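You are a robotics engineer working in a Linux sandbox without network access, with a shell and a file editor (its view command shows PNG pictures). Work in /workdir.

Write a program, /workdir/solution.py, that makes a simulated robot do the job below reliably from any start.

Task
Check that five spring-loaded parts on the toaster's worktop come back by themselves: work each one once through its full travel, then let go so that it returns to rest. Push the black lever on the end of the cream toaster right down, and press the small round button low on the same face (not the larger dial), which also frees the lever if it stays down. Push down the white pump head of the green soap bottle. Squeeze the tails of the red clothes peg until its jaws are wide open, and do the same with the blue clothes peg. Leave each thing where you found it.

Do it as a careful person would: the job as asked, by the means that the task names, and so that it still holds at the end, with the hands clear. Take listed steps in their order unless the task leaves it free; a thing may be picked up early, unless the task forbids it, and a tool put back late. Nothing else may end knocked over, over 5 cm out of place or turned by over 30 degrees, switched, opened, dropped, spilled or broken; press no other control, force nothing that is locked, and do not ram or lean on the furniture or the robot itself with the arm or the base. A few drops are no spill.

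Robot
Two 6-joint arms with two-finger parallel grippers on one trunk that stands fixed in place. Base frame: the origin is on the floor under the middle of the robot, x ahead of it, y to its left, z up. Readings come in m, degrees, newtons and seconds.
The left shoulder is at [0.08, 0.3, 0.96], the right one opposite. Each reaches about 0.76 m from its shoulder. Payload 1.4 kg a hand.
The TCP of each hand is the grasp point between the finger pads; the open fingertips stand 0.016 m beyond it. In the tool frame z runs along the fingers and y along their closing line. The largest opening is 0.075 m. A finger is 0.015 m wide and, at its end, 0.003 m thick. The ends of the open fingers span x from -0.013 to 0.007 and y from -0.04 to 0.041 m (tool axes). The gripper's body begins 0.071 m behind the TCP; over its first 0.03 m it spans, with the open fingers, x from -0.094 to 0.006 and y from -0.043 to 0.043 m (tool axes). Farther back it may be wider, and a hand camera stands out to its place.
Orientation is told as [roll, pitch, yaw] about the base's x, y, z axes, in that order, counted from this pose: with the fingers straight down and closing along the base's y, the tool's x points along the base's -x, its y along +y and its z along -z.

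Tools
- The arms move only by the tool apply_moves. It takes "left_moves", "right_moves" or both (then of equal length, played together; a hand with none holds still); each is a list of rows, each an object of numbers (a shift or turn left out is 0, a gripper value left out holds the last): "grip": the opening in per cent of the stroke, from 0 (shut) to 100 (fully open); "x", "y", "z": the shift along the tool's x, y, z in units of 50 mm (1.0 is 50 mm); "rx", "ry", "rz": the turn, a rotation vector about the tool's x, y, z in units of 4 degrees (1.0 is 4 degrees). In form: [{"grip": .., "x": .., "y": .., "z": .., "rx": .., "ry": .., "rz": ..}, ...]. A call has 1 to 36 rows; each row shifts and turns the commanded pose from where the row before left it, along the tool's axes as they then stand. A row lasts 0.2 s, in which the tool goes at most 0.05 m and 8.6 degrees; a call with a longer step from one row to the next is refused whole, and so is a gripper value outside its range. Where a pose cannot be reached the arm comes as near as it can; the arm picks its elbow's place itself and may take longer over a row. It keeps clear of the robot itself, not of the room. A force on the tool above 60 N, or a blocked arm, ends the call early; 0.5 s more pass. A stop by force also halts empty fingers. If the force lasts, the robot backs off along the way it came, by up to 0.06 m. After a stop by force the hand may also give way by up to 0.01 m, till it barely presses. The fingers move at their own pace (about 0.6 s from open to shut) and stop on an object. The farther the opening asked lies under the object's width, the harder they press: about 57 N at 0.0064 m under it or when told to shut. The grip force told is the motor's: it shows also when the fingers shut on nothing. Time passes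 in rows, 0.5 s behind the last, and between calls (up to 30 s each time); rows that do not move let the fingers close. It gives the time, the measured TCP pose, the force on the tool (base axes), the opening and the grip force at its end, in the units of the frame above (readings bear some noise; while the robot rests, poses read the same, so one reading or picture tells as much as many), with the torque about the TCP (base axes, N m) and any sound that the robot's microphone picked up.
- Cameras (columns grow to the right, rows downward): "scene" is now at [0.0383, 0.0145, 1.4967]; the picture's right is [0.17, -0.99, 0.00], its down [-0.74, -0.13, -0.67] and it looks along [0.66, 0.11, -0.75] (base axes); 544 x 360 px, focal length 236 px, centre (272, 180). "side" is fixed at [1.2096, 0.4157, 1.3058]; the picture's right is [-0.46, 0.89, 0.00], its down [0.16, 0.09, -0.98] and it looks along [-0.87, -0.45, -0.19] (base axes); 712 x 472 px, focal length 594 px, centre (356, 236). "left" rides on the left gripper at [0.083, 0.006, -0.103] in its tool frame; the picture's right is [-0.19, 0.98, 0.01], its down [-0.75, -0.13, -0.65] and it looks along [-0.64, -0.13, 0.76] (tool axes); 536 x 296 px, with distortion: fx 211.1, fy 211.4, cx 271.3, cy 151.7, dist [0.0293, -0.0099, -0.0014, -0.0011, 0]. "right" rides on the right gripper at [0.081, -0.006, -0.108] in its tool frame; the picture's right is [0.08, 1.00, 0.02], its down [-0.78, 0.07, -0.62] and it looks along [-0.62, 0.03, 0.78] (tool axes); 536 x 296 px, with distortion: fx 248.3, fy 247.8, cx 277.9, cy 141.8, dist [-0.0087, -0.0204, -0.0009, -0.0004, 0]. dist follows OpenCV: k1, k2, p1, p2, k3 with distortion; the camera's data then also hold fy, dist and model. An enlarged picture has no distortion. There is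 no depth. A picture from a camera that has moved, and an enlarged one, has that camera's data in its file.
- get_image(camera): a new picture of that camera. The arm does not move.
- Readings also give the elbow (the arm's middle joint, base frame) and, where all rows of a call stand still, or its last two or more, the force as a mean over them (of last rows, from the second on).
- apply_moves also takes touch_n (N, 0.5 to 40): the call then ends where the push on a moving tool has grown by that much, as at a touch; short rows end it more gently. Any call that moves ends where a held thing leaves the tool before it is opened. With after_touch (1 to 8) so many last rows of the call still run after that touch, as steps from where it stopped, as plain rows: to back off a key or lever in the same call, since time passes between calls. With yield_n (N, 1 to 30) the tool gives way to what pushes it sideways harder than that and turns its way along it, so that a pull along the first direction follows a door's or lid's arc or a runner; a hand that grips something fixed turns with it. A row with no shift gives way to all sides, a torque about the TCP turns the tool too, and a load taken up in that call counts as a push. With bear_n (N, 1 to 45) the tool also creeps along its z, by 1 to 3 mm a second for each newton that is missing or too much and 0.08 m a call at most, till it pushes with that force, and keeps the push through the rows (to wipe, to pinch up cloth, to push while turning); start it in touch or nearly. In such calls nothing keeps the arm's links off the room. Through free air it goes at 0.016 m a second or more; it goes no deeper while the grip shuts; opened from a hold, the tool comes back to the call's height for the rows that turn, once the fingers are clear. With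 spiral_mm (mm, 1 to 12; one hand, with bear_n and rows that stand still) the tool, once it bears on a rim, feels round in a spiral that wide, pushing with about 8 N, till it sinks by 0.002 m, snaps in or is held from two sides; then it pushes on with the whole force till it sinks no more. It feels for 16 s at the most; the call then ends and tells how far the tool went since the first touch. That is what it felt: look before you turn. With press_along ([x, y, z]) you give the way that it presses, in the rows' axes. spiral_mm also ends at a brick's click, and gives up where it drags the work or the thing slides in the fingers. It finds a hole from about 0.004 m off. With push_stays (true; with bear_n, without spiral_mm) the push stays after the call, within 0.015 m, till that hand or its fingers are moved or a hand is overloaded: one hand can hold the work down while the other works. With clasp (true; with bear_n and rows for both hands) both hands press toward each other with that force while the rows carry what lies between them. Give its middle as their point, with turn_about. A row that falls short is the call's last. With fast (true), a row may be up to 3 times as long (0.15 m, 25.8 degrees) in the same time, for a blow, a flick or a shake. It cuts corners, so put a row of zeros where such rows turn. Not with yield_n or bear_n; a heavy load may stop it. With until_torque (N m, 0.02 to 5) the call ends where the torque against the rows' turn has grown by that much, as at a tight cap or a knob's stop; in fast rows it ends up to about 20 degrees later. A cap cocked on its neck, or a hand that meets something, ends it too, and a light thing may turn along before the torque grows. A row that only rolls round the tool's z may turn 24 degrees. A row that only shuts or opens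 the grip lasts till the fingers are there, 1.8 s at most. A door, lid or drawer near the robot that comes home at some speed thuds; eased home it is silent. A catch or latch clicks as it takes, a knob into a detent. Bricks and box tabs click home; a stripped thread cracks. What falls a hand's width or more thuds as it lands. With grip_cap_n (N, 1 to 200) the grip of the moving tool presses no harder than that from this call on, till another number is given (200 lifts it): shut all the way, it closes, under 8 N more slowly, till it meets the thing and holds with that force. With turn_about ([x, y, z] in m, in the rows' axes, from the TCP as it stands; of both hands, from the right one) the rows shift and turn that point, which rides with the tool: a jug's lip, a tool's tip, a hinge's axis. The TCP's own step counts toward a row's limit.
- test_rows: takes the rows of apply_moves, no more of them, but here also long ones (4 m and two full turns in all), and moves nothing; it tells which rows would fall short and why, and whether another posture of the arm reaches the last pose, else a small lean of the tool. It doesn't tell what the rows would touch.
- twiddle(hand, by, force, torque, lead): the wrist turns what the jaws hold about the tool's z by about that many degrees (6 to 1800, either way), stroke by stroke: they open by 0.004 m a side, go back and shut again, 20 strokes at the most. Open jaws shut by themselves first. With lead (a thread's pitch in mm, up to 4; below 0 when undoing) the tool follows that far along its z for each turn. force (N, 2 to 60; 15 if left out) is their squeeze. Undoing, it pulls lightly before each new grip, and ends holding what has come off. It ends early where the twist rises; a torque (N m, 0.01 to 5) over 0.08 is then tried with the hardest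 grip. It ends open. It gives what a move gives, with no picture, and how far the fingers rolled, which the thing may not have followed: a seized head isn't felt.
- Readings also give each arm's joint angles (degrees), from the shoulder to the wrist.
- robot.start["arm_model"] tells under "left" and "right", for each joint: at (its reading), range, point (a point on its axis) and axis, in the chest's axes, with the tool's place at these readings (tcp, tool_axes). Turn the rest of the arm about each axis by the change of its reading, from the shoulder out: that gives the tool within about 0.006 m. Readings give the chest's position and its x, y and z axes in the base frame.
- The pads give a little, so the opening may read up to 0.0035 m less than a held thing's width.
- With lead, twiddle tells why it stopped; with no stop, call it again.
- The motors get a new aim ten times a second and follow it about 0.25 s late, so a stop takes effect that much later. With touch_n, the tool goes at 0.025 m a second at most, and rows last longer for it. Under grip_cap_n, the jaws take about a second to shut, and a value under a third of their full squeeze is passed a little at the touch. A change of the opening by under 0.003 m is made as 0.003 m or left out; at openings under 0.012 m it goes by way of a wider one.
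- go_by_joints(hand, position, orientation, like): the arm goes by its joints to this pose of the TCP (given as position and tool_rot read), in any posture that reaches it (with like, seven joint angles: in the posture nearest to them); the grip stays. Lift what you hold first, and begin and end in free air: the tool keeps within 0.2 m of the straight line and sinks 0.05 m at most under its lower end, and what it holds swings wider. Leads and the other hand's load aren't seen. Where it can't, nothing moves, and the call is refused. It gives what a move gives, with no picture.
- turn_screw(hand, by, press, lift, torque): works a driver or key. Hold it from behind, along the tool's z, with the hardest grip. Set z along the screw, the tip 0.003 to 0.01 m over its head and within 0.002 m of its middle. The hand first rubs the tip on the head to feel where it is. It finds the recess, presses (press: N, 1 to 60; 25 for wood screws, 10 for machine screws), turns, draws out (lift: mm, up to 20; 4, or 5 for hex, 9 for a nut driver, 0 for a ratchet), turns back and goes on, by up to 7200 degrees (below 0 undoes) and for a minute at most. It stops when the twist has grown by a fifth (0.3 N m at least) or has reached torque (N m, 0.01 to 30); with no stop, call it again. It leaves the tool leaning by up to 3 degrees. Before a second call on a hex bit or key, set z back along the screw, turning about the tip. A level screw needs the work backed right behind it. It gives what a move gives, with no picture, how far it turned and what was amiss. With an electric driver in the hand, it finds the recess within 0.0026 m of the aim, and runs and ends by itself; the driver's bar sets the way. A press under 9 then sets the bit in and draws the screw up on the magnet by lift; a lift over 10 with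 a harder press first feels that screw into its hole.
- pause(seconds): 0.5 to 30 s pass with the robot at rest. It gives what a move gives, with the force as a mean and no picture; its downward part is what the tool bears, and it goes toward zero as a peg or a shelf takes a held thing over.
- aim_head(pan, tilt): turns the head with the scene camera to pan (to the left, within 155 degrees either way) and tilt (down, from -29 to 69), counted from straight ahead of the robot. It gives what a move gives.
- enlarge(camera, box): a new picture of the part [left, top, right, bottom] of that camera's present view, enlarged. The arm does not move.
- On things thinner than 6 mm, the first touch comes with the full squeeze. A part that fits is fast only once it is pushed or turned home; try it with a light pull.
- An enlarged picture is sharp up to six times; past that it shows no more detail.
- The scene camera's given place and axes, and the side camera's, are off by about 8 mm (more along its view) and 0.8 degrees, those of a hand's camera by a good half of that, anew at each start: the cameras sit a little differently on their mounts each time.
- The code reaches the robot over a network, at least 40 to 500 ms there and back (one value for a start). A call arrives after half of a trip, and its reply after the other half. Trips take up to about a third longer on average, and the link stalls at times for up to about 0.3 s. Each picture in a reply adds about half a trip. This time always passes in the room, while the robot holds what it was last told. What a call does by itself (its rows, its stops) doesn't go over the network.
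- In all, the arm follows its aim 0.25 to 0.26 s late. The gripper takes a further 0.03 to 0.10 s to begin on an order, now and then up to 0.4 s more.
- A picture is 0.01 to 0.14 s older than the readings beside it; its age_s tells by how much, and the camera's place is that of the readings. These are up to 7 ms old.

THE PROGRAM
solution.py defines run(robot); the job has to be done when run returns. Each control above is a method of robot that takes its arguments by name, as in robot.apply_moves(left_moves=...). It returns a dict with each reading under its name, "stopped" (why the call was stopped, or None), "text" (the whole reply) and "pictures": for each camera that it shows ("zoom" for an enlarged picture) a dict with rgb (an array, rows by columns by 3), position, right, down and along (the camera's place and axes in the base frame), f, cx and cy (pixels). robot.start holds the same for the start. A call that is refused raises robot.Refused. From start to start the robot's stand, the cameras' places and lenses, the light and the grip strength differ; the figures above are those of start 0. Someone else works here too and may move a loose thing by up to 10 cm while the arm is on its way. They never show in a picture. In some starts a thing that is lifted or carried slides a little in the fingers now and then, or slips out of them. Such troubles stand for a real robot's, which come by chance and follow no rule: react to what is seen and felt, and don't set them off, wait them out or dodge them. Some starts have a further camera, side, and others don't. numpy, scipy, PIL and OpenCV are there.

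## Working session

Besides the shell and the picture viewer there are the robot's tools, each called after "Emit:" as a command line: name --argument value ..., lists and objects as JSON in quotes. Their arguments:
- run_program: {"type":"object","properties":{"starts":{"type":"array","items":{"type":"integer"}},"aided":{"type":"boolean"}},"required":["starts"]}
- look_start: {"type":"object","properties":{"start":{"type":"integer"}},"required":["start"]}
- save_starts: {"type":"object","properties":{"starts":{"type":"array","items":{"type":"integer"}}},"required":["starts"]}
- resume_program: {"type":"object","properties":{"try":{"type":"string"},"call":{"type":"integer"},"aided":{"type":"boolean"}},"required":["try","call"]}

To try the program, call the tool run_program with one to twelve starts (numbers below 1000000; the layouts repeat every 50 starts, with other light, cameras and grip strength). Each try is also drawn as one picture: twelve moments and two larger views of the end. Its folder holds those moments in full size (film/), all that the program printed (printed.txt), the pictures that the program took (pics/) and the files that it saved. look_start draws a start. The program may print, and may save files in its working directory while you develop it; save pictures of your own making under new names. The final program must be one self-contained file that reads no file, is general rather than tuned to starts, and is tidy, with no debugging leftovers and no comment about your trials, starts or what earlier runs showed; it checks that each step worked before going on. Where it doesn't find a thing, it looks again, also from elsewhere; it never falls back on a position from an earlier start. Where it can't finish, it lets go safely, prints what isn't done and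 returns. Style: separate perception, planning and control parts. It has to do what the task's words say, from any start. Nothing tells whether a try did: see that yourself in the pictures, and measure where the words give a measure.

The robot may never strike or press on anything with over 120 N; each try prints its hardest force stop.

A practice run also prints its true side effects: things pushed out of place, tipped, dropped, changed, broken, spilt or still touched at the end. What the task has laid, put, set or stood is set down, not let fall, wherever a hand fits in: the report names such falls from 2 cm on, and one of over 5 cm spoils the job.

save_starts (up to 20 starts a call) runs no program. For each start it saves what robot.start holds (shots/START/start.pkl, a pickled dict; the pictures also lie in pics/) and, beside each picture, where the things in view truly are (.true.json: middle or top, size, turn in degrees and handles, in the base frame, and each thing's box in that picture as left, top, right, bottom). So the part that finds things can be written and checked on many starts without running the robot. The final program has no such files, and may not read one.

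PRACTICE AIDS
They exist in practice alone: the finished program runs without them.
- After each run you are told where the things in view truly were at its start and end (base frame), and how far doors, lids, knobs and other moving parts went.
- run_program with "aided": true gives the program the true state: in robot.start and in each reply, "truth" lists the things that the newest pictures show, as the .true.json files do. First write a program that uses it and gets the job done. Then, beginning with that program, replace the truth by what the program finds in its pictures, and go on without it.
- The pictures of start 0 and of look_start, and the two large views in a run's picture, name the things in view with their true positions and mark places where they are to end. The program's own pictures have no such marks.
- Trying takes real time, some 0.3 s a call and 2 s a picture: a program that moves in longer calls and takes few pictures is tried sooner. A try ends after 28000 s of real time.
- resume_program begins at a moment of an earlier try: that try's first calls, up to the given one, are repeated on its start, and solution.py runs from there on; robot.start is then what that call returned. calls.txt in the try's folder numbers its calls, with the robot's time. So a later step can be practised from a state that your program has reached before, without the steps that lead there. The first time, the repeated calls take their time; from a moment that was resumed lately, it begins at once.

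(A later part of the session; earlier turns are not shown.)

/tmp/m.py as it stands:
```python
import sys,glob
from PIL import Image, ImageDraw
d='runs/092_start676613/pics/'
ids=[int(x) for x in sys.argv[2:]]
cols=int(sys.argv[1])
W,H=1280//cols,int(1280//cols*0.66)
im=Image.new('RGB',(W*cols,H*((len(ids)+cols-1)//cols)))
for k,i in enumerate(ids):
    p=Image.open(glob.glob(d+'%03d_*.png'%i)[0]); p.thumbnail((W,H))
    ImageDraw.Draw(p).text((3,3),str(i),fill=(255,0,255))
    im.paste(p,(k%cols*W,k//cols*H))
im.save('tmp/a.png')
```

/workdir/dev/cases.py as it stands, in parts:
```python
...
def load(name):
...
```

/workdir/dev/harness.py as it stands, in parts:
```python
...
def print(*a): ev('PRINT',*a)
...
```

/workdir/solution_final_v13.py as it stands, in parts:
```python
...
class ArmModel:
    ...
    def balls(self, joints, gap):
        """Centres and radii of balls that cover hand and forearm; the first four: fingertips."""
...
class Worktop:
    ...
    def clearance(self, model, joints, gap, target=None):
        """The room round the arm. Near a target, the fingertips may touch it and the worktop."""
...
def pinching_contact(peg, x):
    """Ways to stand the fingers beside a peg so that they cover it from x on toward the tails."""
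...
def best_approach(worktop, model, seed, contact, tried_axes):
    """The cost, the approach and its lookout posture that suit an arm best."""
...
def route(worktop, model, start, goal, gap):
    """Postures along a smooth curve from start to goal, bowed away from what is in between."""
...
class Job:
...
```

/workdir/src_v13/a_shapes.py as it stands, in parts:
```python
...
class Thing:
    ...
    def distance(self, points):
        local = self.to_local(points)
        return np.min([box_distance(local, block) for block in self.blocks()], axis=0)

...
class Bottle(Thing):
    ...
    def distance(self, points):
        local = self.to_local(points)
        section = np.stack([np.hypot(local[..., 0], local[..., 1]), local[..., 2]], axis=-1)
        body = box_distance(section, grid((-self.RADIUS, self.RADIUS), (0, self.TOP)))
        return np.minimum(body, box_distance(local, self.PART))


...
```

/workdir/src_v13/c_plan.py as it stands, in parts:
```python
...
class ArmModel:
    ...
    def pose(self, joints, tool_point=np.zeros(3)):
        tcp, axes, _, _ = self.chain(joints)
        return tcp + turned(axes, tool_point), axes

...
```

Emit:
resume_program --try "092_start558281" --call 78 --aided true

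```text
start 558281: the program ran to its end; ended at 121 s after 3 calls; force stops 0; side effects: toaster cancel is still touched; picture: runs/095_start558281/film.png
truly, at the start (base frame, m): toaster lever middle [0.654, -0.116, 1.033], slid to -0.0 (shut 0.0, open 0.076); washing-up liquid pump head middle [0.499, 0.215, 1.07], slid to -0.0 (shut 0.0, open 0.016); seventh clothes peg jaw middle [0.453, 0.115, 0.912], turned to -0.0 degrees (shut 0.0, open 16.0); ninth clothes peg jaw middle [0.442, -0.002, 0.912], turned to -0.0 degrees (shut 0.0, open 16.0); washing-up liquid pump middle [0.503, 0.233, 0.974], turned -12.0 degrees; clothes peg middle [0.462, 0.116, 0.912], turned 12.0 degrees; toaster browning dial middle [0.55, -0.073, 0.944], turned to 100.0 degrees (shut 0.0, open 250.0); clothes peg middle [0.443, 0.008, 0.912], turned 88.0 degrees; toaster middle [0.679, -0.136, 1.001], turned -128.0 degrees; baking cupboard right door middle [0.394, 0.114, 0.505], turned to 0.0 degrees (shut 0.0, open 100.0)
truly, at the end (base frame, m): toaster lever middle [0.654, -0.116, 1.033], slid to -0.0 (shut 0.0, open 0.076); toaster cancel button middle [0.591, -0.029, 0.944], slid to 0.002 (shut 0.0, open 0.002); washing-up liquid pump head middle [0.499, 0.215, 1.07], slid to -0.0 (shut 0.0, open 0.016); seventh clothes peg jaw middle [0.453, 0.115, 0.912], turned to -0.0 degrees (shut 0.0, open 16.0); ninth clothes peg jaw middle [0.442, -0.002, 0.912], turned to -0.0 degrees (shut 0.0, open 16.0); toaster browning dial middle [0.55, -0.073, 0.944], turned to 100.0 degrees (shut 0.0, open 250.0); clothes peg middle [0.443, 0.008, 0.912], turned 88.0 degrees; toaster middle [0.679, -0.136, 1.001], turned -128.0 degrees; clothes peg middle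 [0.462, 0.116, 0.912], turned 12.0 degrees; washing-up liquid pump middle [0.503, 0.233, 0.974], turned -12.0 degrees; toaster cord middle [0.874, -0.134, 0.94]; kettle switch middle [0.833, 0.204, 0.944], turned to 0.0 degrees (shut 0.0, open 14.0); toaster plug middle [0.933, -0.119, 1.076], turned -128.0 degrees; kettle middle [0.923, 0.164, 1.02], turned -128.0 degrees; dishwasher isolator switch middle [0.807, -0.261, 1.202], turned to 0.0 degrees (shut 0.0, open 50.0); kettle base middle [0.943, 0.189, 0.918], turned -128.0 degrees
truly, parts that move: toaster lever slides from 0 (shut) to 76 (open) mm: -0 at the start, -0 to 76 on the way, -0 at the end; washing-up liquid pump head slides from 0 (shut) to 16 (open) mm: -0 at the start, -0 to -0 on the way, -0 at the end; seventh clothes peg jaw turns from 0 (shut) to 16 (open) degrees: -0 at the start, -0 to -0 on the way, -0 at the end; ninth clothes peg jaw turns from 0 (shut) to 16 (open) degrees: -0 at the start, -0 to -0 on the way, -0 at the end; toaster browning dial turns from 0 (shut) to 250 (open) degrees: 100 at the start, 100 to 100 on the way, 100 at the end; baking cupboard right door turns from 0 (shut) to 100 (open) degrees: 0 at the start, 0 to 0 on the way, 0 at the end; hood isolator switch turns from 0 (shut) to 50 (open) degrees: 0 at the start, 0 to 0 on the way, 0 at the end; fridge isolator switch turns from 0 (shut) to 50 (open) degrees: 0 at the start, 0 to 0 on the way, 0 at the end
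{'name': 'seventh clothes peg jaw', 'centre': [0.453, 0.115, 0.912], 'moves': 'turns', 'axis': [0.0, 0.0, 1.0], 'pivot': [0.457, 0.117, 0.906], 'now': -0.0, 'shut_open': [0.0, 16.0]}
{'name': 'ninth clothes peg jaw', 'centre': [0.442, -0.002, 0.912], 'moves': 'turns', 'axis': [0.0, 0.0, 1.0], 'pivot': [0.441, 0.003, 0.906], 'now': -0.0, 'shut_open': [0.0, 16.0]}
{'name': 'clothes peg', 'centre': [0.443, 0.008, 0.912], 'yaw': 88.0, 'tilt': 0, 'foot_top_z': [0.906, 0.917]}
{'name': 'toaster', 'centre': [0.679, -0.136, 1.001], 'yaw': -128.0, 'tilt': 0, 'foot_top_z': [0.906, 1.096]}
{'name': 'clothes peg', 'centre': [0.462, 0.116, 0.912], 'yaw': 12.0, 'tilt': 0, 'foot_top_z': [0.906, 0.917]}
{'name': 'toaster cancel button', 'centre': [0.591, -0.029, 0.944], 'handles': [[0.59, -0.028, 0.944]], 'moves': 'slides', 'axis': [0.79, -0.62, 0.0], 'now': 0.002, 'shut_open': [0.0, 0.002]}
```

Emit:
resume_program --try "092_start254669" --call 70 --aided true

```text
start 254669: the program ran to its end; ended at 90 s after 3 calls; force stops 0; side effects: toaster cancel is still touched; picture: runs/096_start254669/film.png
truly, at the start (base frame, m): toaster lever middle [0.648, -0.18, 1.034], slid to -0.0 (shut 0.0, open 0.076); washing-up liquid pump head middle [0.543, 0.157, 1.072], slid to -0.0 (shut 0.0, open 0.016); seventh clothes peg jaw middle [0.575, 0.059, 0.913], turned to -0.0 degrees (shut 0.0, open 16.0); ninth clothes peg jaw middle [0.471, -0.026, 0.913], turned to -0.0 degrees (shut 0.0, open 16.0); washing-up liquid pump middle [0.561, 0.16, 0.975], turned -80.0 degrees; toaster browning dial middle [0.551, -0.12, 0.946], turned to 100.0 degrees (shut 0.0, open 250.0); clothes peg middle [0.47, -0.017, 0.913], turned 102.0 degrees; clothes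 peg middle [0.576, 0.068, 0.913], turned 88.0 degrees; toaster middle [0.669, -0.202, 1.003], turned -137.0 degrees; baking cupboard right door middle [0.427, 0.09, 0.507], turned to 0.0 degrees (shut 0.0, open 100.0); saucepan middle [0.773, 0.257, 0.957], turned -168.0 degrees; hood isolator switch middle [0.687, -0.428, 1.204], turned to 0.0 degrees (shut 0.0, open 50.0)
truly, at the end (base frame, m): toaster lever middle [0.648, -0.18, 1.034], slid to -0.0 (shut 0.0, open 0.076); toaster cancel button middle [0.599, -0.083, 0.946], slid to 0.002 (shut 0.0, open 0.002); washing-up liquid pump head middle [0.543, 0.157, 1.072], slid to -0.0 (shut 0.0, open 0.016); seventh clothes peg jaw middle [0.575, 0.059, 0.913], turned to -0.0 degrees (shut 0.0, open 16.0); ninth clothes peg jaw middle [0.471, -0.026, 0.913], turned to -0.0 degrees (shut 0.0, open 16.0); toaster browning dial middle [0.551, -0.12, 0.946], turned to 100.0 degrees (shut 0.0, open 250.0); clothes peg middle [0.47, -0.017, 0.913], turned 102.0 degrees; clothes peg middle [0.576, 0.068, 0.913], turned 88.0 degrees; toaster middle [0.669, -0.202, 1.003], turned -137.0 degrees; washing-up liquid pump middle [0.561, 0.16, 0.975], turned -80.0 degrees; toaster cord middle [0.862, -0.231, 0.941]; kettle switch middle [0.875, 0.109, 0.946], turned to 0.0 degrees (shut 0.0, open 14.0); toaster plug middle [0.922, -0.226, 1.078], turned -137.0 degrees; kettle middle [0.958, 0.055, 1.022], turned -137.0 degrees; dishwasher isolator switch middle [0.775, -0.347, 1.204], turned to 0.0 degrees (shut 0.0, open 50.0); saucepan middle [0.773, 0.257, 0.957], turned -168.0 degrees
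truly, parts that move: toaster lever slides from 0 (shut) to 76 (open) mm: -0 at the start, -0 to 76 on the way, -0 at the end; washing-up liquid pump head slides from 0 (shut) to 16 (open) mm: -0 at the start, -0 to -0 on the way, -0 at the end; seventh clothes peg jaw turns from 0 (shut) to 16 (open) degrees: -0 at the start, -0 to -0 on the way, -0 at the end; ninth clothes peg jaw turns from 0 (shut) to 16 (open) degrees: -0 at the start, -0 to -0 on the way, -0 at the end; toaster browning dial turns from 0 (shut) to 250 (open) degrees: 100 at the start, 100 to 100 on the way, 100 at the end; baking cupboard right door turns from 0 (shut) to 100 (open) degrees: 0 at the start, 0 to 0 on the way, 0 at the end; hood isolator switch turns from 0 (shut) to 50 (open) degrees: 0 at the start, 0 to 0 on the way, 0 at the end; fridge isolator switch turns from 0 (shut) to 50 (open) degrees: 0 at the start, 0 to 0 on the way, 0 at the end
{'name': 'seventh clothes peg jaw', 'centre': [0.575, 0.059, 0.913], 'moves': 'turns', 'axis': [0.0, 0.0, 1.0], 'pivot': [0.574, 0.063, 0.908], 'now': -0.0, 'shut_open': [0.0, 16.0]}
{'name': 'ninth clothes peg jaw', 'centre': [0.471, -0.026, 0.913], 'moves': 'turns', 'axis': [0.0, 0.0, 1.0], 'pivot': [0.469, -0.022, 0.908], 'now': -0.0, 'shut_open': [0.0, 16.0]}
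{'name': 'clothes peg', 'centre': [0.47, -0.017, 0.913], 'yaw': 102.0, 'tilt': 0, 'foot_top_z': [0.908, 0.918]}
{'name': 'clothes peg', 'centre': [0.576, 0.068, 0.913], 'yaw': 88.0, 'tilt': 0, 'foot_top_z': [0.908, 0.918]}
{'name': 'toaster', 'centre': [0.669, -0.202, 1.003], 'yaw': -137.0, 'tilt': 0, 'foot_top_z': [0.908, 1.098]}
{'name': 'toaster cancel button', 'centre': [0.599, -0.083, 0.946], 'handles': [[0.598, -0.082, 0.946]], 'moves': 'slides', 'axis': [0.68, -0.73, 0.0], 'now': 0.002, 'shut_open': [0.0, 0.002]}
```

Emit:
resume_program --try "092_start676613" --call 321 --aided true

```text
start 676613: the program ran to its end; ended at 475 s after 3 calls; force stops 0; side effects: none; picture: runs/097_start676613/film.png
truly, at the start (base frame, m): toaster lever middle [0.639, -0.238, 1.036], slid to -0.0 (shut 0.0, open 0.076); washing-up liquid pump head middle [0.579, 0.068, 1.074], slid to -0.0 (shut 0.0, open 0.016); seventh clothes peg jaw middle [0.587, -0.01, 0.915], turned to -0.0 degrees (shut 0.0, open 16.0); ninth clothes peg jaw middle [0.412, -0.142, 0.915], turned to -0.0 degrees (shut 0.0, open 16.0); clothes peg middle [0.412, -0.133, 0.915], turned 91.0 degrees; toaster browning dial middle [0.542, -0.179, 0.948], turned to 100.0 degrees (shut 0.0, open 250.0); washing-up liquid pump middle [0.584, 0.085, 0.978], turned -18.0 degrees; clothes peg middle [0.596, -0.01, 0.915], turned 7.0 degrees; toaster middle [0.66, -0.26, 1.005], turned -137.0 degrees; saucepan middle [0.759, 0.18, 0.959], turned -115.0 degrees; saucepan lid middle [0.795, 0.255, 1.025], turned -115.0 degrees
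truly, at the end (base frame, m): toaster lever middle [0.639, -0.238, 1.036], slid to -0.0 (shut 0.0, open 0.076); toaster cancel button middle [0.588, -0.14, 0.948], slid to -0.0 (shut 0.0, open 0.002); washing-up liquid pump head middle [0.586, 0.079, 1.074], slid to -0.0 (shut 0.0, open 0.016); seventh clothes peg jaw middle [0.598, -0.02, 0.915], turned to -0.0 degrees (shut 0.0, open 16.0); ninth clothes peg jaw middle [0.411, -0.141, 0.915], turned to -0.0 degrees (shut 0.0, open 16.0); clothes peg middle [0.412, -0.132, 0.915], turned 91.0 degrees; toaster browning dial middle [0.542, -0.179, 0.948], turned to 100.0 degrees (shut 0.0, open 250.0); toaster middle [0.66, -0.26, 1.005], turned -137.0 degrees; washing-up liquid pump middle [0.593, 0.096, 0.978], turned -20.0 degrees; hood isolator switch middle [0.681, -0.486, 1.206], turned to 0.0 degrees (shut 0.0, open 50.0); fridge isolator switch middle [0.71, -0.458, 1.206], turned to 0.0 degrees (shut 0.0, open 50.0); oven isolator switch middle [0.739, -0.431, 1.206], turned to 0.0 degrees (shut 0.0, open 50.0)
truly, parts that move: toaster lever slides from 0 (shut) to 76 (open) mm: -0 at the start, -0 to 76 on the way, -0 at the end; washing-up liquid pump head slides from 0 (shut) to 16 (open) mm: -0 at the start, -0 to 16 on the way, -0 at the end; seventh clothes peg jaw turns from 0 (shut) to 16 (open) degrees: -0 at the start, -0 to 16 on the way, -0 at the end; ninth clothes peg jaw turns from 0 (shut) to 16 (open) degrees: -0 at the start, -0 to 16 on the way, -0 at the end; toaster browning dial turns from 0 (shut) to 250 (open) degrees: 100 at the start, 100 to 100 on the way, 100 at the end; kettle switch turns from 0 (shut) to 14 (open) degrees: 0 at the start, 0 to 0 on the way, 0 at the end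; kettle lid turns from 0 (shut) to 82 (open) degrees: -0 at the start, -0 to -0 on the way, -0 at the end; baking cupboard right door turns from 0 (shut) to 100 (open) degrees: 0 at the start, 0 to 0 on the way, 0 at the end
{'name': 'seventh clothes peg jaw', 'centre': [0.598, -0.02, 0.915], 'moves': 'turns', 'axis': [0.0, 0.0, 1.0], 'pivot': [0.601, -0.017, 0.91], 'now': -0.0, 'shut_open': [0.0, 16.0]}
{'name': 'ninth clothes peg jaw', 'centre': [0.411, -0.141, 0.915], 'moves': 'turns', 'axis': [0.0, 0.0, 1.0], 'pivot': [0.41, -0.136, 0.91], 'now': -0.0, 'shut_open': [0.0, 16.0]}
{'name': 'clothes peg', 'centre': [0.412, -0.132, 0.915], 'yaw': 91.0, 'tilt': 0, 'foot_top_z': [0.91, 0.92]}
{'name': 'toaster', 'centre': [0.66, -0.26, 1.005], 'yaw': -137.0, 'tilt': 0, 'foot_top_z': [0.91, 1.1]}
{'name': 'toaster cancel button', 'centre': [0.588, -0.14, 0.948], 'handles': [[0.587, -0.139, 0.948]], 'moves': 'slides', 'axis': [0.69, -0.73, 0.0], 'now': -0.0, 'shut_open': [0.0, 0.002]}
```

Emit:
resume_program --try "092_start676613" --call 196 --aided true

```text
start 676613: the program ran to its end; ended at 278 s after 3 calls; force stops 0; side effects: clothes peg was pushed out of place; clothes peg is still touched; clothes peg jaw is still touched; picture: runs/098_start676613/film.png
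truly, at the start (base frame, m): toaster lever middle [0.639, -0.238, 1.036], slid to -0.0 (shut 0.0, open 0.076); washing-up liquid pump head middle [0.579, 0.068, 1.074], slid to -0.0 (shut 0.0, open 0.016); seventh clothes peg jaw middle [0.587, -0.01, 0.915], turned to -0.0 degrees (shut 0.0, open 16.0); ninth clothes peg jaw middle [0.412, -0.142, 0.915], turned to -0.0 degrees (shut 0.0, open 16.0); clothes peg middle [0.412, -0.133, 0.915], turned 91.0 degrees; toaster browning dial middle [0.542, -0.179, 0.948], turned to 100.0 degrees (shut 0.0, open 250.0); washing-up liquid pump middle [0.584, 0.085, 0.978], turned -18.0 degrees; clothes peg middle [0.596, -0.01, 0.915], turned 7.0 degrees; toaster middle [0.66, -0.26, 1.005], turned -137.0 degrees; saucepan middle [0.759, 0.18, 0.959], turned -115.0 degrees; saucepan lid middle [0.795, 0.255, 1.025], turned -115.0 degrees
truly, at the end (base frame, m): toaster lever middle [0.639, -0.238, 1.036], slid to -0.0 (shut 0.0, open 0.076); toaster cancel button middle [0.588, -0.14, 0.948], slid to -0.0 (shut 0.0, open 0.002); washing-up liquid pump head middle [0.578, 0.068, 1.074], slid to -0.0 (shut 0.0, open 0.016); seventh clothes peg jaw middle [0.579, -0.018, 0.916], turned to 16.0 degrees (shut 0.0, open 16.0); ninth clothes peg jaw middle [0.411, -0.141, 0.915], turned to -0.0 degrees (shut 0.0, open 16.0); clothes peg middle [0.586, -0.012, 0.917], turned 38.0 degrees; washing-up liquid pump middle [0.584, 0.085, 0.978], turned -18.0 degrees; toaster browning dial middle [0.542, -0.179, 0.948], turned to 100.0 degrees (shut 0.0, open 250.0); clothes peg middle [0.412, -0.132, 0.915], turned 91.0 degrees; toaster middle [0.66, -0.26, 1.005], turned -137.0 degrees; kettle switch middle [0.863, 0.053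, 0.948], turned to 0.0 degrees (shut 0.0, open 14.0); saucepan middle [0.759, 0.18, 0.959], turned -115.0 degrees; saucepan lid middle [0.795, 0.255, 1.025], turned -115.0 degrees; kettle middle [0.947, 0.0, 1.024], turned -137.0 degrees; toaster cord middle [0.854, -0.287, 0.944]; kettle base middle [0.969, 0.021, 0.922], turned -137.0 degrees
truly, parts that move: toaster lever slides from 0 (shut) to 76 (open) mm: -0 at the start, -0 to 76 on the way, -0 at the end; washing-up liquid pump head slides from 0 (shut) to 16 (open) mm: -0 at the start, -0 to 16 on the way, -0 at the end; seventh clothes peg jaw turns from 0 (shut) to 16 (open) degrees: -0 at the start, -0 to 16 on the way, 16 at the end; ninth clothes peg jaw turns from 0 (shut) to 16 (open) degrees: -0 at the start, -0 to 16 on the way, -0 at the end; toaster browning dial turns from 0 (shut) to 250 (open) degrees: 100 at the start, 100 to 100 on the way, 100 at the end; kettle switch turns from 0 (shut) to 14 (open) degrees: 0 at the start, 0 to 0 on the way, 0 at the end; kettle lid turns from 0 (shut) to 82 (open) degrees: -0 at the start, -0 to -0 on the way, -0 at the end; toaster cancel button slides from 0 (shut) to 2 (open) mm: -0 at the start, -0 to -0 on the way, -0 at the end
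{'name': 'seventh clothes peg jaw', 'centre': [0.579, -0.018, 0.916], 'moves': 'turns', 'axis': [-0.12, -0.13, 0.98], 'pivot': [0.581, -0.013, 0.912], 'now': 16.0, 'shut_open': [0.0, 16.0]}
{'name': 'ninth clothes peg jaw', 'centre': [0.411, -0.141, 0.915], 'moves': 'turns', 'axis': [0.0, 0.0, 1.0], 'pivot': [0.41, -0.136, 0.91], 'now': -0.0, 'shut_open': [0.0, 16.0]}
{'name': 'clothes peg', 'centre': [0.586, -0.012, 0.917], 'yaw': 38.0, 'tilt': 10, 'foot_top_z': [0.911, 0.924]}
{'name': 'clothes peg', 'centre': [0.412, -0.132, 0.915], 'yaw': 91.0, 'tilt': 0, 'foot_top_z': [0.91, 0.92]}
{'name': 'toaster', 'centre': [0.66, -0.26, 1.005], 'yaw': -137.0, 'tilt': 0, 'foot_top_z': [0.91, 1.1]}
{'name': 'toaster cancel button', 'centre': [0.588, -0.14, 0.948], 'handles': [[0.587, -0.139, 0.948]], 'moves': 'slides', 'axis': [0.69, -0.73, 0.0], 'now': -0.0, 'shut_open': [0.0, 0.002]}
```

Emit:
resume_program --try "092_start676613" --call 197 --aided true

```text
start 676613: the program ran to its end; ended at 283 s after 3 calls; force stops 0; side effects: clothes peg is still touched; clothes peg jaw is still touched; picture: runs/099_start676613/film.png
truly, at the start (base frame, m): toaster lever middle [0.639, -0.238, 1.036], slid to -0.0 (shut 0.0, open 0.076); washing-up liquid pump head middle [0.579, 0.068, 1.074], slid to -0.0 (shut 0.0, open 0.016); seventh clothes peg jaw middle [0.587, -0.01, 0.915], turned to -0.0 degrees (shut 0.0, open 16.0); ninth clothes peg jaw middle [0.412, -0.142, 0.915], turned to -0.0 degrees (shut 0.0, open 16.0); clothes peg middle [0.412, -0.133, 0.915], turned 91.0 degrees; toaster browning dial middle [0.542, -0.179, 0.948], turned to 100.0 degrees (shut 0.0, open 250.0); washing-up liquid pump middle [0.584, 0.085, 0.978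], turned -18.0 degrees; clothes peg middle [0.596, -0.01, 0.915], turned 7.0 degrees; toaster middle [0.66, -0.26, 1.005], turned -137.0 degrees; saucepan middle [0.759, 0.18, 0.959], turned -115.0 degrees; saucepan lid middle [0.795, 0.255, 1.025], turned -115.0 degrees
truly, at the end (base frame, m): toaster lever middle [0.639, -0.238, 1.036], slid to -0.0 (shut 0.0, open 0.076); toaster cancel button middle [0.588, -0.14, 0.948], slid to -0.0 (shut 0.0, open 0.002); washing-up liquid pump head middle [0.578, 0.068, 1.074], slid to -0.0 (shut 0.0, open 0.016); seventh clothes peg jaw middle [0.582, -0.016, 0.917], turned to 16.0 degrees (shut 0.0, open 16.0); ninth clothes peg jaw middle [0.411, -0.141, 0.915], turned to -0.0 degrees (shut 0.0, open 16.0); clothes peg middle [0.589, -0.012, 0.92], turned 29.0 degrees; washing-up liquid pump middle [0.584, 0.085, 0.978], turned -18.0 degrees; toaster browning dial middle [0.542, -0.179, 0.948], turned to 100.0 degrees (shut 0.0, open 250.0); clothes peg middle [0.412, -0.132, 0.915], turned 91.0 degrees; toaster middle [0.66, -0.26, 1.005], turned -137.0 degrees; kettle switch middle [0.863, 0.053, 0.948], turned to 0.0 degrees (shut 0.0, open 14.0); saucepan middle [0.759, 0.18, 0.959], turned -115.0 degrees; saucepan lid middle [0.795, 0.255, 1.025], turned -115.0 degrees; kettle middle [0.947, 0.0, 1.024], turned -137.0 degrees; toaster cord middle [0.854, -0.287, 0.944]; kettle base middle [0.969, 0.021, 0.922], turned -137.0 degrees
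truly, parts that move: toaster lever slides from 0 (shut) to 76 (open) mm: -0 at the start, -0 to -0 on the way, -0 at the end; washing-up liquid pump head slides from 0 (shut) to 16 (open) mm: -0 at the start, -0 to -0 on the way, -0 at the end; seventh clothes peg jaw turns from 0 (shut) to 16 (open) degrees: -0 at the start, -0 to 16 on the way, 16 at the end; ninth clothes peg jaw turns from 0 (shut) to 16 (open) degrees: -0 at the start, -0 to -0 on the way, -0 at the end; toaster browning dial turns from 0 (shut) to 250 (open) degrees: 100 at the start, 100 to 100 on the way, 100 at the end; toaster cancel button slides from 0 (shut) to 2 (open) mm: -0 at the start, -0 to -0 on the way, -0 at the end; kettle switch turns from 0 (shut) to 14 (open) degrees: 0 at the start, 0 to 0 on the way, 0 at the end
{'name': 'toaster cancel button', 'centre': [0.588, -0.14, 0.948], 'handles': [[0.587, -0.139, 0.948]], 'moves': 'slides', 'axis': [0.69, -0.73, 0.0], 'now': -0.0, 'shut_open': [0.0, 0.002]}
{'name': 'seventh clothes peg jaw', 'centre': [0.582, -0.016, 0.917], 'moves': 'turns', 'axis': [-0.24, -0.14, 0.96], 'pivot': [0.585, -0.011, 0.913], 'now': 16.0, 'shut_open': [0.0, 16.0]}
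{'name': 'ninth clothes peg jaw', 'centre': [0.411, -0.141, 0.915], 'moves': 'turns', 'axis': [0.0, 0.0, 1.0], 'pivot': [0.41, -0.136, 0.91], 'now': -0.0, 'shut_open': [0.0, 16.0]}
{'name': 'clothes peg', 'centre': [0.589, -0.012, 0.92], 'yaw': 29.0, 'tilt': 16, 'foot_top_z': [0.913, 0.926]}
{'name': 'clothes peg', 'centre': [0.412, -0.132, 0.915], 'yaw': 91.0, 'tilt': 0, 'foot_top_z': [0.91, 0.92]}
{'name': 'toaster', 'centre': [0.66, -0.26, 1.005], 'yaw': -137.0, 'tilt': 0, 'foot_top_z': [0.91, 1.1]}
```

```bash
cd /workdir && sed -n '196,206p' runs/092_start676613/calls.txt; head -c 300 solution.py
```

```text
196 278.1 s apply_moves
197 282.6 s apply_moves
198 283.9 s apply_moves
199 285.1 s apply_moves
200 287.0 s apply_moves
201 291.8 s apply_moves
202 292.6 s go_by_joints
203 292.6 s enlarge
204 292.9 s enlarge
205 293.2 s enlarge
206 294.4 s enlarge
def run(robot):
    seen = list(robot.start.get("truth") or [])
    for camera in ("right", "left", "scene"):
        seen += list(robot.get_image(camera=camera).get("truth") or [])
    said = set()
    for thing in seen:
        text = str({k: v for k, v in thing.items() if k not in ("box", "size",
```

Emit:
resume_program --try "092_start676613" --call 200 --aided true

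```text
start 676613: the program ran to its end; ended at 287 s after 3 calls; force stops 0; side effects: none; picture: runs/100_start676613/film.png
truly, at the start (base frame, m): toaster lever middle [0.639, -0.238, 1.036], slid to -0.0 (shut 0.0, open 0.076); washing-up liquid pump head middle [0.579, 0.068, 1.074], slid to -0.0 (shut 0.0, open 0.016); seventh clothes peg jaw middle [0.587, -0.01, 0.915], turned to -0.0 degrees (shut 0.0, open 16.0); ninth clothes peg jaw middle [0.412, -0.142, 0.915], turned to -0.0 degrees (shut 0.0, open 16.0); clothes peg middle [0.412, -0.133, 0.915], turned 91.0 degrees; toaster browning dial middle [0.542, -0.179, 0.948], turned to 100.0 degrees (shut 0.0, open 250.0); washing-up liquid pump middle [0.584, 0.085, 0.978], turned -18.0 degrees; clothes peg middle [0.596, -0.01, 0.915], turned 7.0 degrees; toaster middle [0.66, -0.26, 1.005], turned -137.0 degrees; saucepan middle [0.759, 0.18, 0.959], turned -115.0 degrees; saucepan lid middle [0.795, 0.255, 1.025], turned -115.0 degrees
truly, at the end (base frame, m): toaster lever middle [0.639, -0.238, 1.036], slid to -0.0 (shut 0.0, open 0.076); toaster cancel button middle [0.588, -0.14, 0.948], slid to -0.0 (shut 0.0, open 0.002); washing-up liquid pump head middle [0.578, 0.068, 1.074], slid to -0.0 (shut 0.0, open 0.016); seventh clothes peg jaw middle [0.588, -0.024, 0.915], turned to -0.0 degrees (shut 0.0, open 16.0); ninth clothes peg jaw middle [0.411, -0.141, 0.915], turned to -0.0 degrees (shut 0.0, open 16.0); clothes peg middle [0.596, -0.019, 0.915], turned 36.0 degrees; washing-up liquid pump middle [0.584, 0.085, 0.978], turned -18.0 degrees; toaster browning dial middle [0.542, -0.179, 0.948], turned to 100.0 degrees (shut 0.0, open 250.0); clothes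 peg middle [0.412, -0.132, 0.915], turned 91.0 degrees; toaster middle [0.66, -0.26, 1.005], turned -137.0 degrees; kettle switch middle [0.863, 0.053, 0.948], turned to 0.0 degrees (shut 0.0, open 14.0); saucepan middle [0.759, 0.18, 0.959], turned -115.0 degrees; hood isolator switch middle [0.681, -0.486, 1.206], turned to 0.0 degrees (shut 0.0, open 50.0); saucepan lid middle [0.795, 0.255, 1.025], turned -115.0 degrees; fridge isolator switch middle [0.71, -0.458, 1.206], turned to 0.0 degrees (shut 0.0, open 50.0); toaster cord middle [0.854, -0.287, 0.944]
truly, parts that move: toaster lever slides from 0 (shut) to 76 (open) mm: -0 at the start, -0 to -0 on the way, -0 at the end; washing-up liquid pump head slides from 0 (shut) to 16 (open) mm: -0 at the start, -0 to -0 on the way, -0 at the end; seventh clothes peg jaw turns from 0 (shut) to 16 (open) degrees: -0 at the start, -0 to 16 on the way, -0 at the end; ninth clothes peg jaw turns from 0 (shut) to 16 (open) degrees: -0 at the start, -0 to -0 on the way, -0 at the end; toaster browning dial turns from 0 (shut) to 250 (open) degrees: 100 at the start, 100 to 100 on the way, 100 at the end; toaster cancel button slides from 0 (shut) to 2 (open) mm: -0 at the start, -0 to -0 on the way, -0 at the end; kettle switch turns from 0 (shut) to 14 (open) degrees: 0 at the start, 0 to 0 on the way, 0 at the end; hood isolator switch turns from 0 (shut) to 50 (open) degrees: 0 at the start, 0 to 0 on the way, 0 at the end
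{'name': 'toaster cancel button', 'centre': [0.588, -0.14, 0.948], 'handles': [[0.587, -0.139, 0.948]], 'moves': 'slides', 'axis': [0.69, -0.73, 0.0], 'now': -0.0, 'shut_open': [0.0, 0.002]}
{'name': 'seventh clothes peg jaw', 'centre': [0.588, -0.024, 0.915], 'moves': 'turns', 'axis': [0.0, 0.0, 1.0], 'pivot': [0.591, -0.02, 0.91], 'now': -0.0, 'shut_open': [0.0, 16.0]}
{'name': 'ninth clothes peg jaw', 'centre': [0.411, -0.141, 0.915], 'moves': 'turns', 'axis': [0.0, 0.0, 1.0], 'pivot': [0.41, -0.136, 0.91], 'now': -0.0, 'shut_open': [0.0, 16.0]}
{'name': 'clothes peg', 'centre': [0.596, -0.019, 0.915], 'yaw': 36.0, 'tilt': 0, 'foot_top_z': [0.91, 0.92]}
{'name': 'clothes peg', 'centre': [0.412, -0.132, 0.915], 'yaw': 91.0, 'tilt': 0, 'foot_top_z': [0.91, 0.92]}
{'name': 'toaster', 'centre': [0.66, -0.26, 1.005], 'yaw': -137.0, 'tilt': 0, 'foot_top_z': [0.91, 1.1]}
```

```bash
cd /workdir && cp solution_final_v13.py solution.py && cat > dev/r676.py <<'E'
import sys,pickle,numpy as np
sys.path.insert(0,'/workdir')
import solution as S
DEG=S.DEG
np.set_printoptions(precision=3,suppress=True,linewidth=200)
log=pickle.load(open('runs/093_start676613/log.pkl','rb'))
class R0: pass
r=R0(); r.start=log[0][2]; J=S.Job(r); W=J.worktop
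y=(-137+90)*DEG
W.toaster.state=np.r_[np.array([.66,-.26])-.135*np.array([np.cos(y),np.sin(y)]),.91,y,1,0]; W.height=.91
W.bottle.state=np.r_[.584,.085,.91,(-18-90)*DEG,1,0]
W.pegs[1].state=np.r_[.41,-.136,.91,1*DEG,1,0]
for yaw in (7,31,33,35):
    p=W.pegs[0]; p.state=np.r_[.587,-.013,.91,(yaw-90)*DEG,1,0]
    plans=[(*S.best_approach(W,a.model,a.rest,S.pinching_contact(p,x),[]),a) for x in (p.JAWS,p.tails) for a in J.arms]
    cost,ap,q,a=min(plans,key=lambda p:p[0])
    path=S.route(W,a.model,a.rest,q,ap.contact.gap)
    c,rad=a.model.balls(path,ap.contact.gap); d=W.bottle.distance(c)-rad
    print(yaw,[round(p[0],1) for p in plans],a.side,(1e3*W.clearance(a.model,path,ap.contact.gap)).round().astype(int)[12:],d.min().round(3),np.unravel_index(d.argmin(),d.shape),len(rad))
E
python3 dev/r676.py; sed -n 125,190p src/a_shapes.py
```

```text
7 [inf, np.float64(17.3), np.float64(22.0), np.float64(inf)] right [86 88 92 97 95 92 91 91 91 85 80 72 67 62 59 52 43 34] 0.041 (np.int64(29), np.int64(19)) 43
31 [np.float64(24.5), np.float64(23.7), np.float64(13.0), np.float64(21.9)] left [70 73 80 84 81 78 75 72 69 67 64 62 59 57 55 53 49 38] 0.038 (np.int64(29), np.int64(22)) 43
33 [np.float64(22.5), np.float64(21.9), np.float64(12.8), np.float64(21.5)] left [70 74 80 84 81 78 75 72 69 67 64 62 59 57 55 53 46 35] 0.035 (np.int64(29), np.int64(22)) 43
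35 [np.float64(20.1), np.float64(20.7), np.float64(14.6), np.float64(20.9)] left [70 74 81 84 81 78 75 72 69 67 64 62 59 57 55 53 43 32] 0.032 (np.int64(29), np.int64(22)) 43

    def distance(self, points):
        local = self.to_local(points)
        return np.min([box_distance(local, block) for block in self.blocks()], axis=0)

    def blocks(self):
        return self.layers(self.state[TRAVEL])[0]

    def layers(self, travel):
        """For each of its colours, the convex pieces that show it."""
        raise NotImplementedError


class Toaster(Thing):
    """Origin on the worktop under the middle of the end face; x points into the toaster."""

    STROKE = 0.076
    RESTS = (0.0, STROKE)
    STANDS = 15     # the level push that it takes without sliding
    BODY = grid((0, 0.27), (-0.085, 0.085), (0, 0.175))
    TOP = grid((0.012, 0.258), (-0.065, 0.065), (0.175, 0.19))
    SLOT = np.vstack([grid((-0.0012, -0.0006), (-0.0035, 0.0035), [0.0724]),
                      grid((-0.0012, 0.0037), (-0.0035, 0.0035), [0.16])])
    PART = rounded_box((-0.0247, -0.0036), (-0.0165, 0.0165), (0.1527, 0.163), 0.003)
    BUTTON = lathed([(0.0054, -0.004), (0.0064, -0.003), (0.0064, 0)])[:, ::-1] + (0, 0.03, 0.038)
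    DIAL = lathed([(0.0111, -0.01), (0.0117, -0.001)])[:, ::-1] + (0, -0.03, 0.038)
    LEVER_TOP, LEVER_MIDDLE = np.array([(-0.016, 0, 0.163), (-0.017, 0, 0.158)])
    BUTTON_FACE = np.array([-0.004, 0.03, 0.038])
    BLOB_MIDDLES = (BUTTON.mean(0), DIAL.mean(0))
    BLOB_AREA = (0.5e-4, 10e-4)
    YAWS = np.arange(-100, 61, 8) * DEG

    def layers(self, travel):
        return [[self.SLOT, self.PART - travel * UP, self.BUTTON, self.DIAL]]

    def blocks(self):
        return super().blocks() + [self.BODY, self.TOP]


class Bottle(Thing):
    """Origin under the middle of the bottle; x points along the spout."""

    STROKE = 0.016
    MOST_STROKES = 2    # each one gives a dose of soap
    RADIUS, TOP = 0.032, 0.135
    BODY = lathed([(0.03, 0), (0.0315, 0.004), (RADIUS, 0.105), (0.0303, 0.1105), (0.013, 0.1245)])
    LABEL = lathed([(RADIUS + 0.001, 0.027), (RADIUS + 0.001, 0.086)], range(-84, 85, 12))
    PART = rounded_box((-0.014, 0.05), (-0.012, 0.012), (0.1585, 0.1705), 0.004)
    HEAD_TOP, SPOUT_TOP = np.array([(-0.003, 0, 0.1705), (0.037, 0, 0.1705)])
    BLOB_MIDDLES = (np.array([0, 0, 0.07]),)
    BLOB_AREA = (15e-4, 120e-4)
    YAWS = (0.0,)
    CRISP_SHARE = 0.42

    def layers(self, travel):
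        return [[self.BODY], [self.LABEL], [self.PART - travel * UP]]

    def distance(self, points):
        local = self.to_local(points)
        section = np.stack([np.hypot(local[..., 0], local[..., 1]), local[..., 2]], axis=-1)
        body = box_distance(section, grid((-self.RADIUS, self.RADIUS), (0, self.TOP)))
        return np.minimum(body, box_distance(local, self.PART))


class Peg(Thing):
    """Origin under the pivot; x points to the tails."""
```

```bash
cd /workdir; cat src/*.py > solution.py; cat >> solution.py <<'E'

def run(robot):
    np.set_printoptions(precision=3,suppress=True,linewidth=200)
    start=dict(robot.start)
    print([k for k in start])
    print(start.get('left_joint angles'), start.get('left_position'), start.get('left_tool_rot'), start.get('left_finger_gap'))
    for c in ('scene','left','side'):
        try:
            r=robot.get_image(camera=c)
            print([t['centre'] for t in r['truth'] if t['name']=='washing-up liquid pump'])
        except robot.Refused as e: print(e)
E
ls runs/092_start676613/film
```

```text
00_0s.png
01_18s.png
02_40s.png
03_67s.png
04_94s.png
05_128s.png
06_156s.png
07_196s.png
08_242s.png
09_309s.png
10_388s.png
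11_475s.png
```

Emit:
resume_program --try "092_start676613" --call 200 --aided true

```text
start 676613: the program ran to its end; ended at 287 s after 3 calls; force stops 0; side effects: none; picture: runs/101_start676613/film.png
truly, at the start (base frame, m): toaster lever middle [0.639, -0.238, 1.036], slid to -0.0 (shut 0.0, open 0.076); washing-up liquid pump head middle [0.579, 0.068, 1.074], slid to -0.0 (shut 0.0, open 0.016); seventh clothes peg jaw middle [0.587, -0.01, 0.915], turned to -0.0 degrees (shut 0.0, open 16.0); ninth clothes peg jaw middle [0.412, -0.142, 0.915], turned to -0.0 degrees (shut 0.0, open 16.0); clothes peg middle [0.412, -0.133, 0.915], turned 91.0 degrees; toaster browning dial middle [0.542, -0.179, 0.948], turned to 100.0 degrees (shut 0.0, open 250.0); washing-up liquid pump middle [0.584, 0.085, 0.978], turned -18.0 degrees; clothes peg middle [0.596, -0.01, 0.915], turned 7.0 degrees; toaster middle [0.66, -0.26, 1.005], turned -137.0 degrees; saucepan middle [0.759, 0.18, 0.959], turned -115.0 degrees; saucepan lid middle [0.795, 0.255, 1.025], turned -115.0 degrees
truly, at the end (base frame, m): toaster lever middle [0.639, -0.238, 1.036], slid to -0.0 (shut 0.0, open 0.076); toaster cancel button middle [0.588, -0.14, 0.948], slid to -0.0 (shut 0.0, open 0.002); washing-up liquid pump head middle [0.578, 0.068, 1.074], slid to -0.0 (shut 0.0, open 0.016); seventh clothes peg jaw middle [0.588, -0.024, 0.915], turned to -0.0 degrees (shut 0.0, open 16.0); ninth clothes peg jaw middle [0.411, -0.141, 0.915], turned to -0.0 degrees (shut 0.0, open 16.0); clothes peg middle [0.596, -0.019, 0.915], turned 36.0 degrees; washing-up liquid pump middle [0.584, 0.085, 0.978], turned -18.0 degrees; toaster browning dial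 middle [0.542, -0.179, 0.948], turned to 100.0 degrees (shut 0.0, open 250.0); clothes peg middle [0.412, -0.132, 0.915], turned 91.0 degrees; toaster middle [0.66, -0.26, 1.005], turned -137.0 degrees; kettle switch middle [0.863, 0.053, 0.948], turned to 0.0 degrees (shut 0.0, open 14.0); saucepan middle [0.759, 0.18, 0.959], turned -115.0 degrees; hood isolator switch middle [0.681, -0.486, 1.206], turned to 0.0 degrees (shut 0.0, open 50.0); saucepan lid middle [0.795, 0.255, 1.025], turned -115.0 degrees; fridge isolator switch middle [0.71, -0.458, 1.206], turned to 0.0 degrees (shut 0.0, open 50.0); toaster cord middle [0.854, -0.287, 0.944]
truly, parts that move: toaster lever slides from 0 (shut) to 76 (open) mm: -0 at the start, -0 to -0 on the way, -0 at the end; washing-up liquid pump head slides from 0 (shut) to 16 (open) mm: -0 at the start, -0 to -0 on the way, -0 at the end; seventh clothes peg jaw turns from 0 (shut) to 16 (open) degrees: -0 at the start, -0 to 16 on the way, -0 at the end; ninth clothes peg jaw turns from 0 (shut) to 16 (open) degrees: -0 at the start, -0 to -0 on the way, -0 at the end; toaster browning dial turns from 0 (shut) to 250 (open) degrees: 100 at the start, 100 to 100 on the way, 100 at the end; toaster cancel button slides from 0 (shut) to 2 (open) mm: -0 at the start, -0 to -0 on the way, -0 at the end; kettle switch turns from 0 (shut) to 14 (open) degrees: 0 at the start, 0 to 0 on the way, 0 at the end; hood isolator switch turns from 0 (shut) to 50 (open) degrees: 0 at the start, 0 to 0 on the way, 0 at the end
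['stopped', 'text', 'time_s', 'left_position', 'left_tool_rot', 'left_ft_force', 'left_wrist_torque', 'left_finger_gap', 'left_finger_force', 'left_joint angles', 'left_elbow', 'right_position', 'right_tool_rot', 'right_ft_force', 'right_wrist_torque', 'right_finger_gap', 'right_finger_force', 'right_joint angles', 'right_elbow', "left joints allow a turn about the tool's z of", 'chest position', 'chest axes', 'head pan, tilt', 'truth', 'pictures', 'arm_model']
[35.7, 42.9, 0.0, 56.1, 36.0, 90.4, -9.7] [0.5442, -0.0374, 0.9734] [9.9, -44.0, -49.3] 0.0368
[[0.584, 0.085, 0.978]]
[[0.584, 0.085, 0.978]]
[[0.584, 0.085, 0.978]]
```

```bash
cd /workdir && cat >> dev/r676.py <<'E'
a=J.arms[0]; q=np.array([35.7,42.9,56.1,36.0,90.4,-9.7])*DEG
path=S.route(W,a.model,a.rest,q,0.0365)
print('rest',a.rest/DEG)
c,rad=a.model.balls(path,0.0365); d=W.bottle.distance(c)-rad
print((1e3*d.min(1)).round().astype(int), d.argmin(1))
print(a.model.pose(path)[0][::3])
line=np.linspace(a.rest,q,30); c,rad=a.model.balls(line,0.0365); d=W.bottle.distance(c)-rad
print('straight',(1e3*d.min(1)).round().astype(int))
E
python3 dev/r676.py | tail -15; python3 /tmp/m.py 3 206 236 266 298 326 356
```

```text
33 [np.float64(22.5), np.float64(21.9), np.float64(12.8), np.float64(21.5)] left [70 74 80 84 81 78 75 72 69 67 64 62 59 57 55 53 46 35] 0.035 (np.int64(29), np.int64(22)) 43
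35 [np.float64(20.1), np.float64(20.7), np.float64(14.6), np.float64(20.9)] left [70 74 81 84 81 78 75 72 69 67 64 62 59 57 55 53 43 32] 0.032 (np.int64(29), np.int64(22)) 43
rest [ -7.776 -14.444  98.1    61.365  90.142   0.153]
[288 264 242 222 203 184 167 152 138 127 113 101  92  86  82  81  81  78  76  76  74  72  70  67  65  62  57  53  45  38] [19 19 19 19  3  3  3  3  3  2  2  2  2  2  2  2 10 10 10 10 14 14 14 14 14 14 14 25 25 25]
[[ 0.35   0.34   1.08 ]
 [ 0.387  0.282  1.072]
 [ 0.412  0.221  1.063]
 [ 0.428  0.161  1.055]
 [ 0.439  0.106  1.046]
 [ 0.447  0.056  1.036]
 [ 0.457  0.015  1.025]
 [ 0.471 -0.016  1.013]
 [ 0.492 -0.036  0.999]
 [ 0.521 -0.042  0.984]]
straight [288 276 264 251 238 224 210 196 182 167 152 137 121 106  91  75  60  46  33  21  13   0 -12 -13  -8  -4 -10   5  21  38]
```

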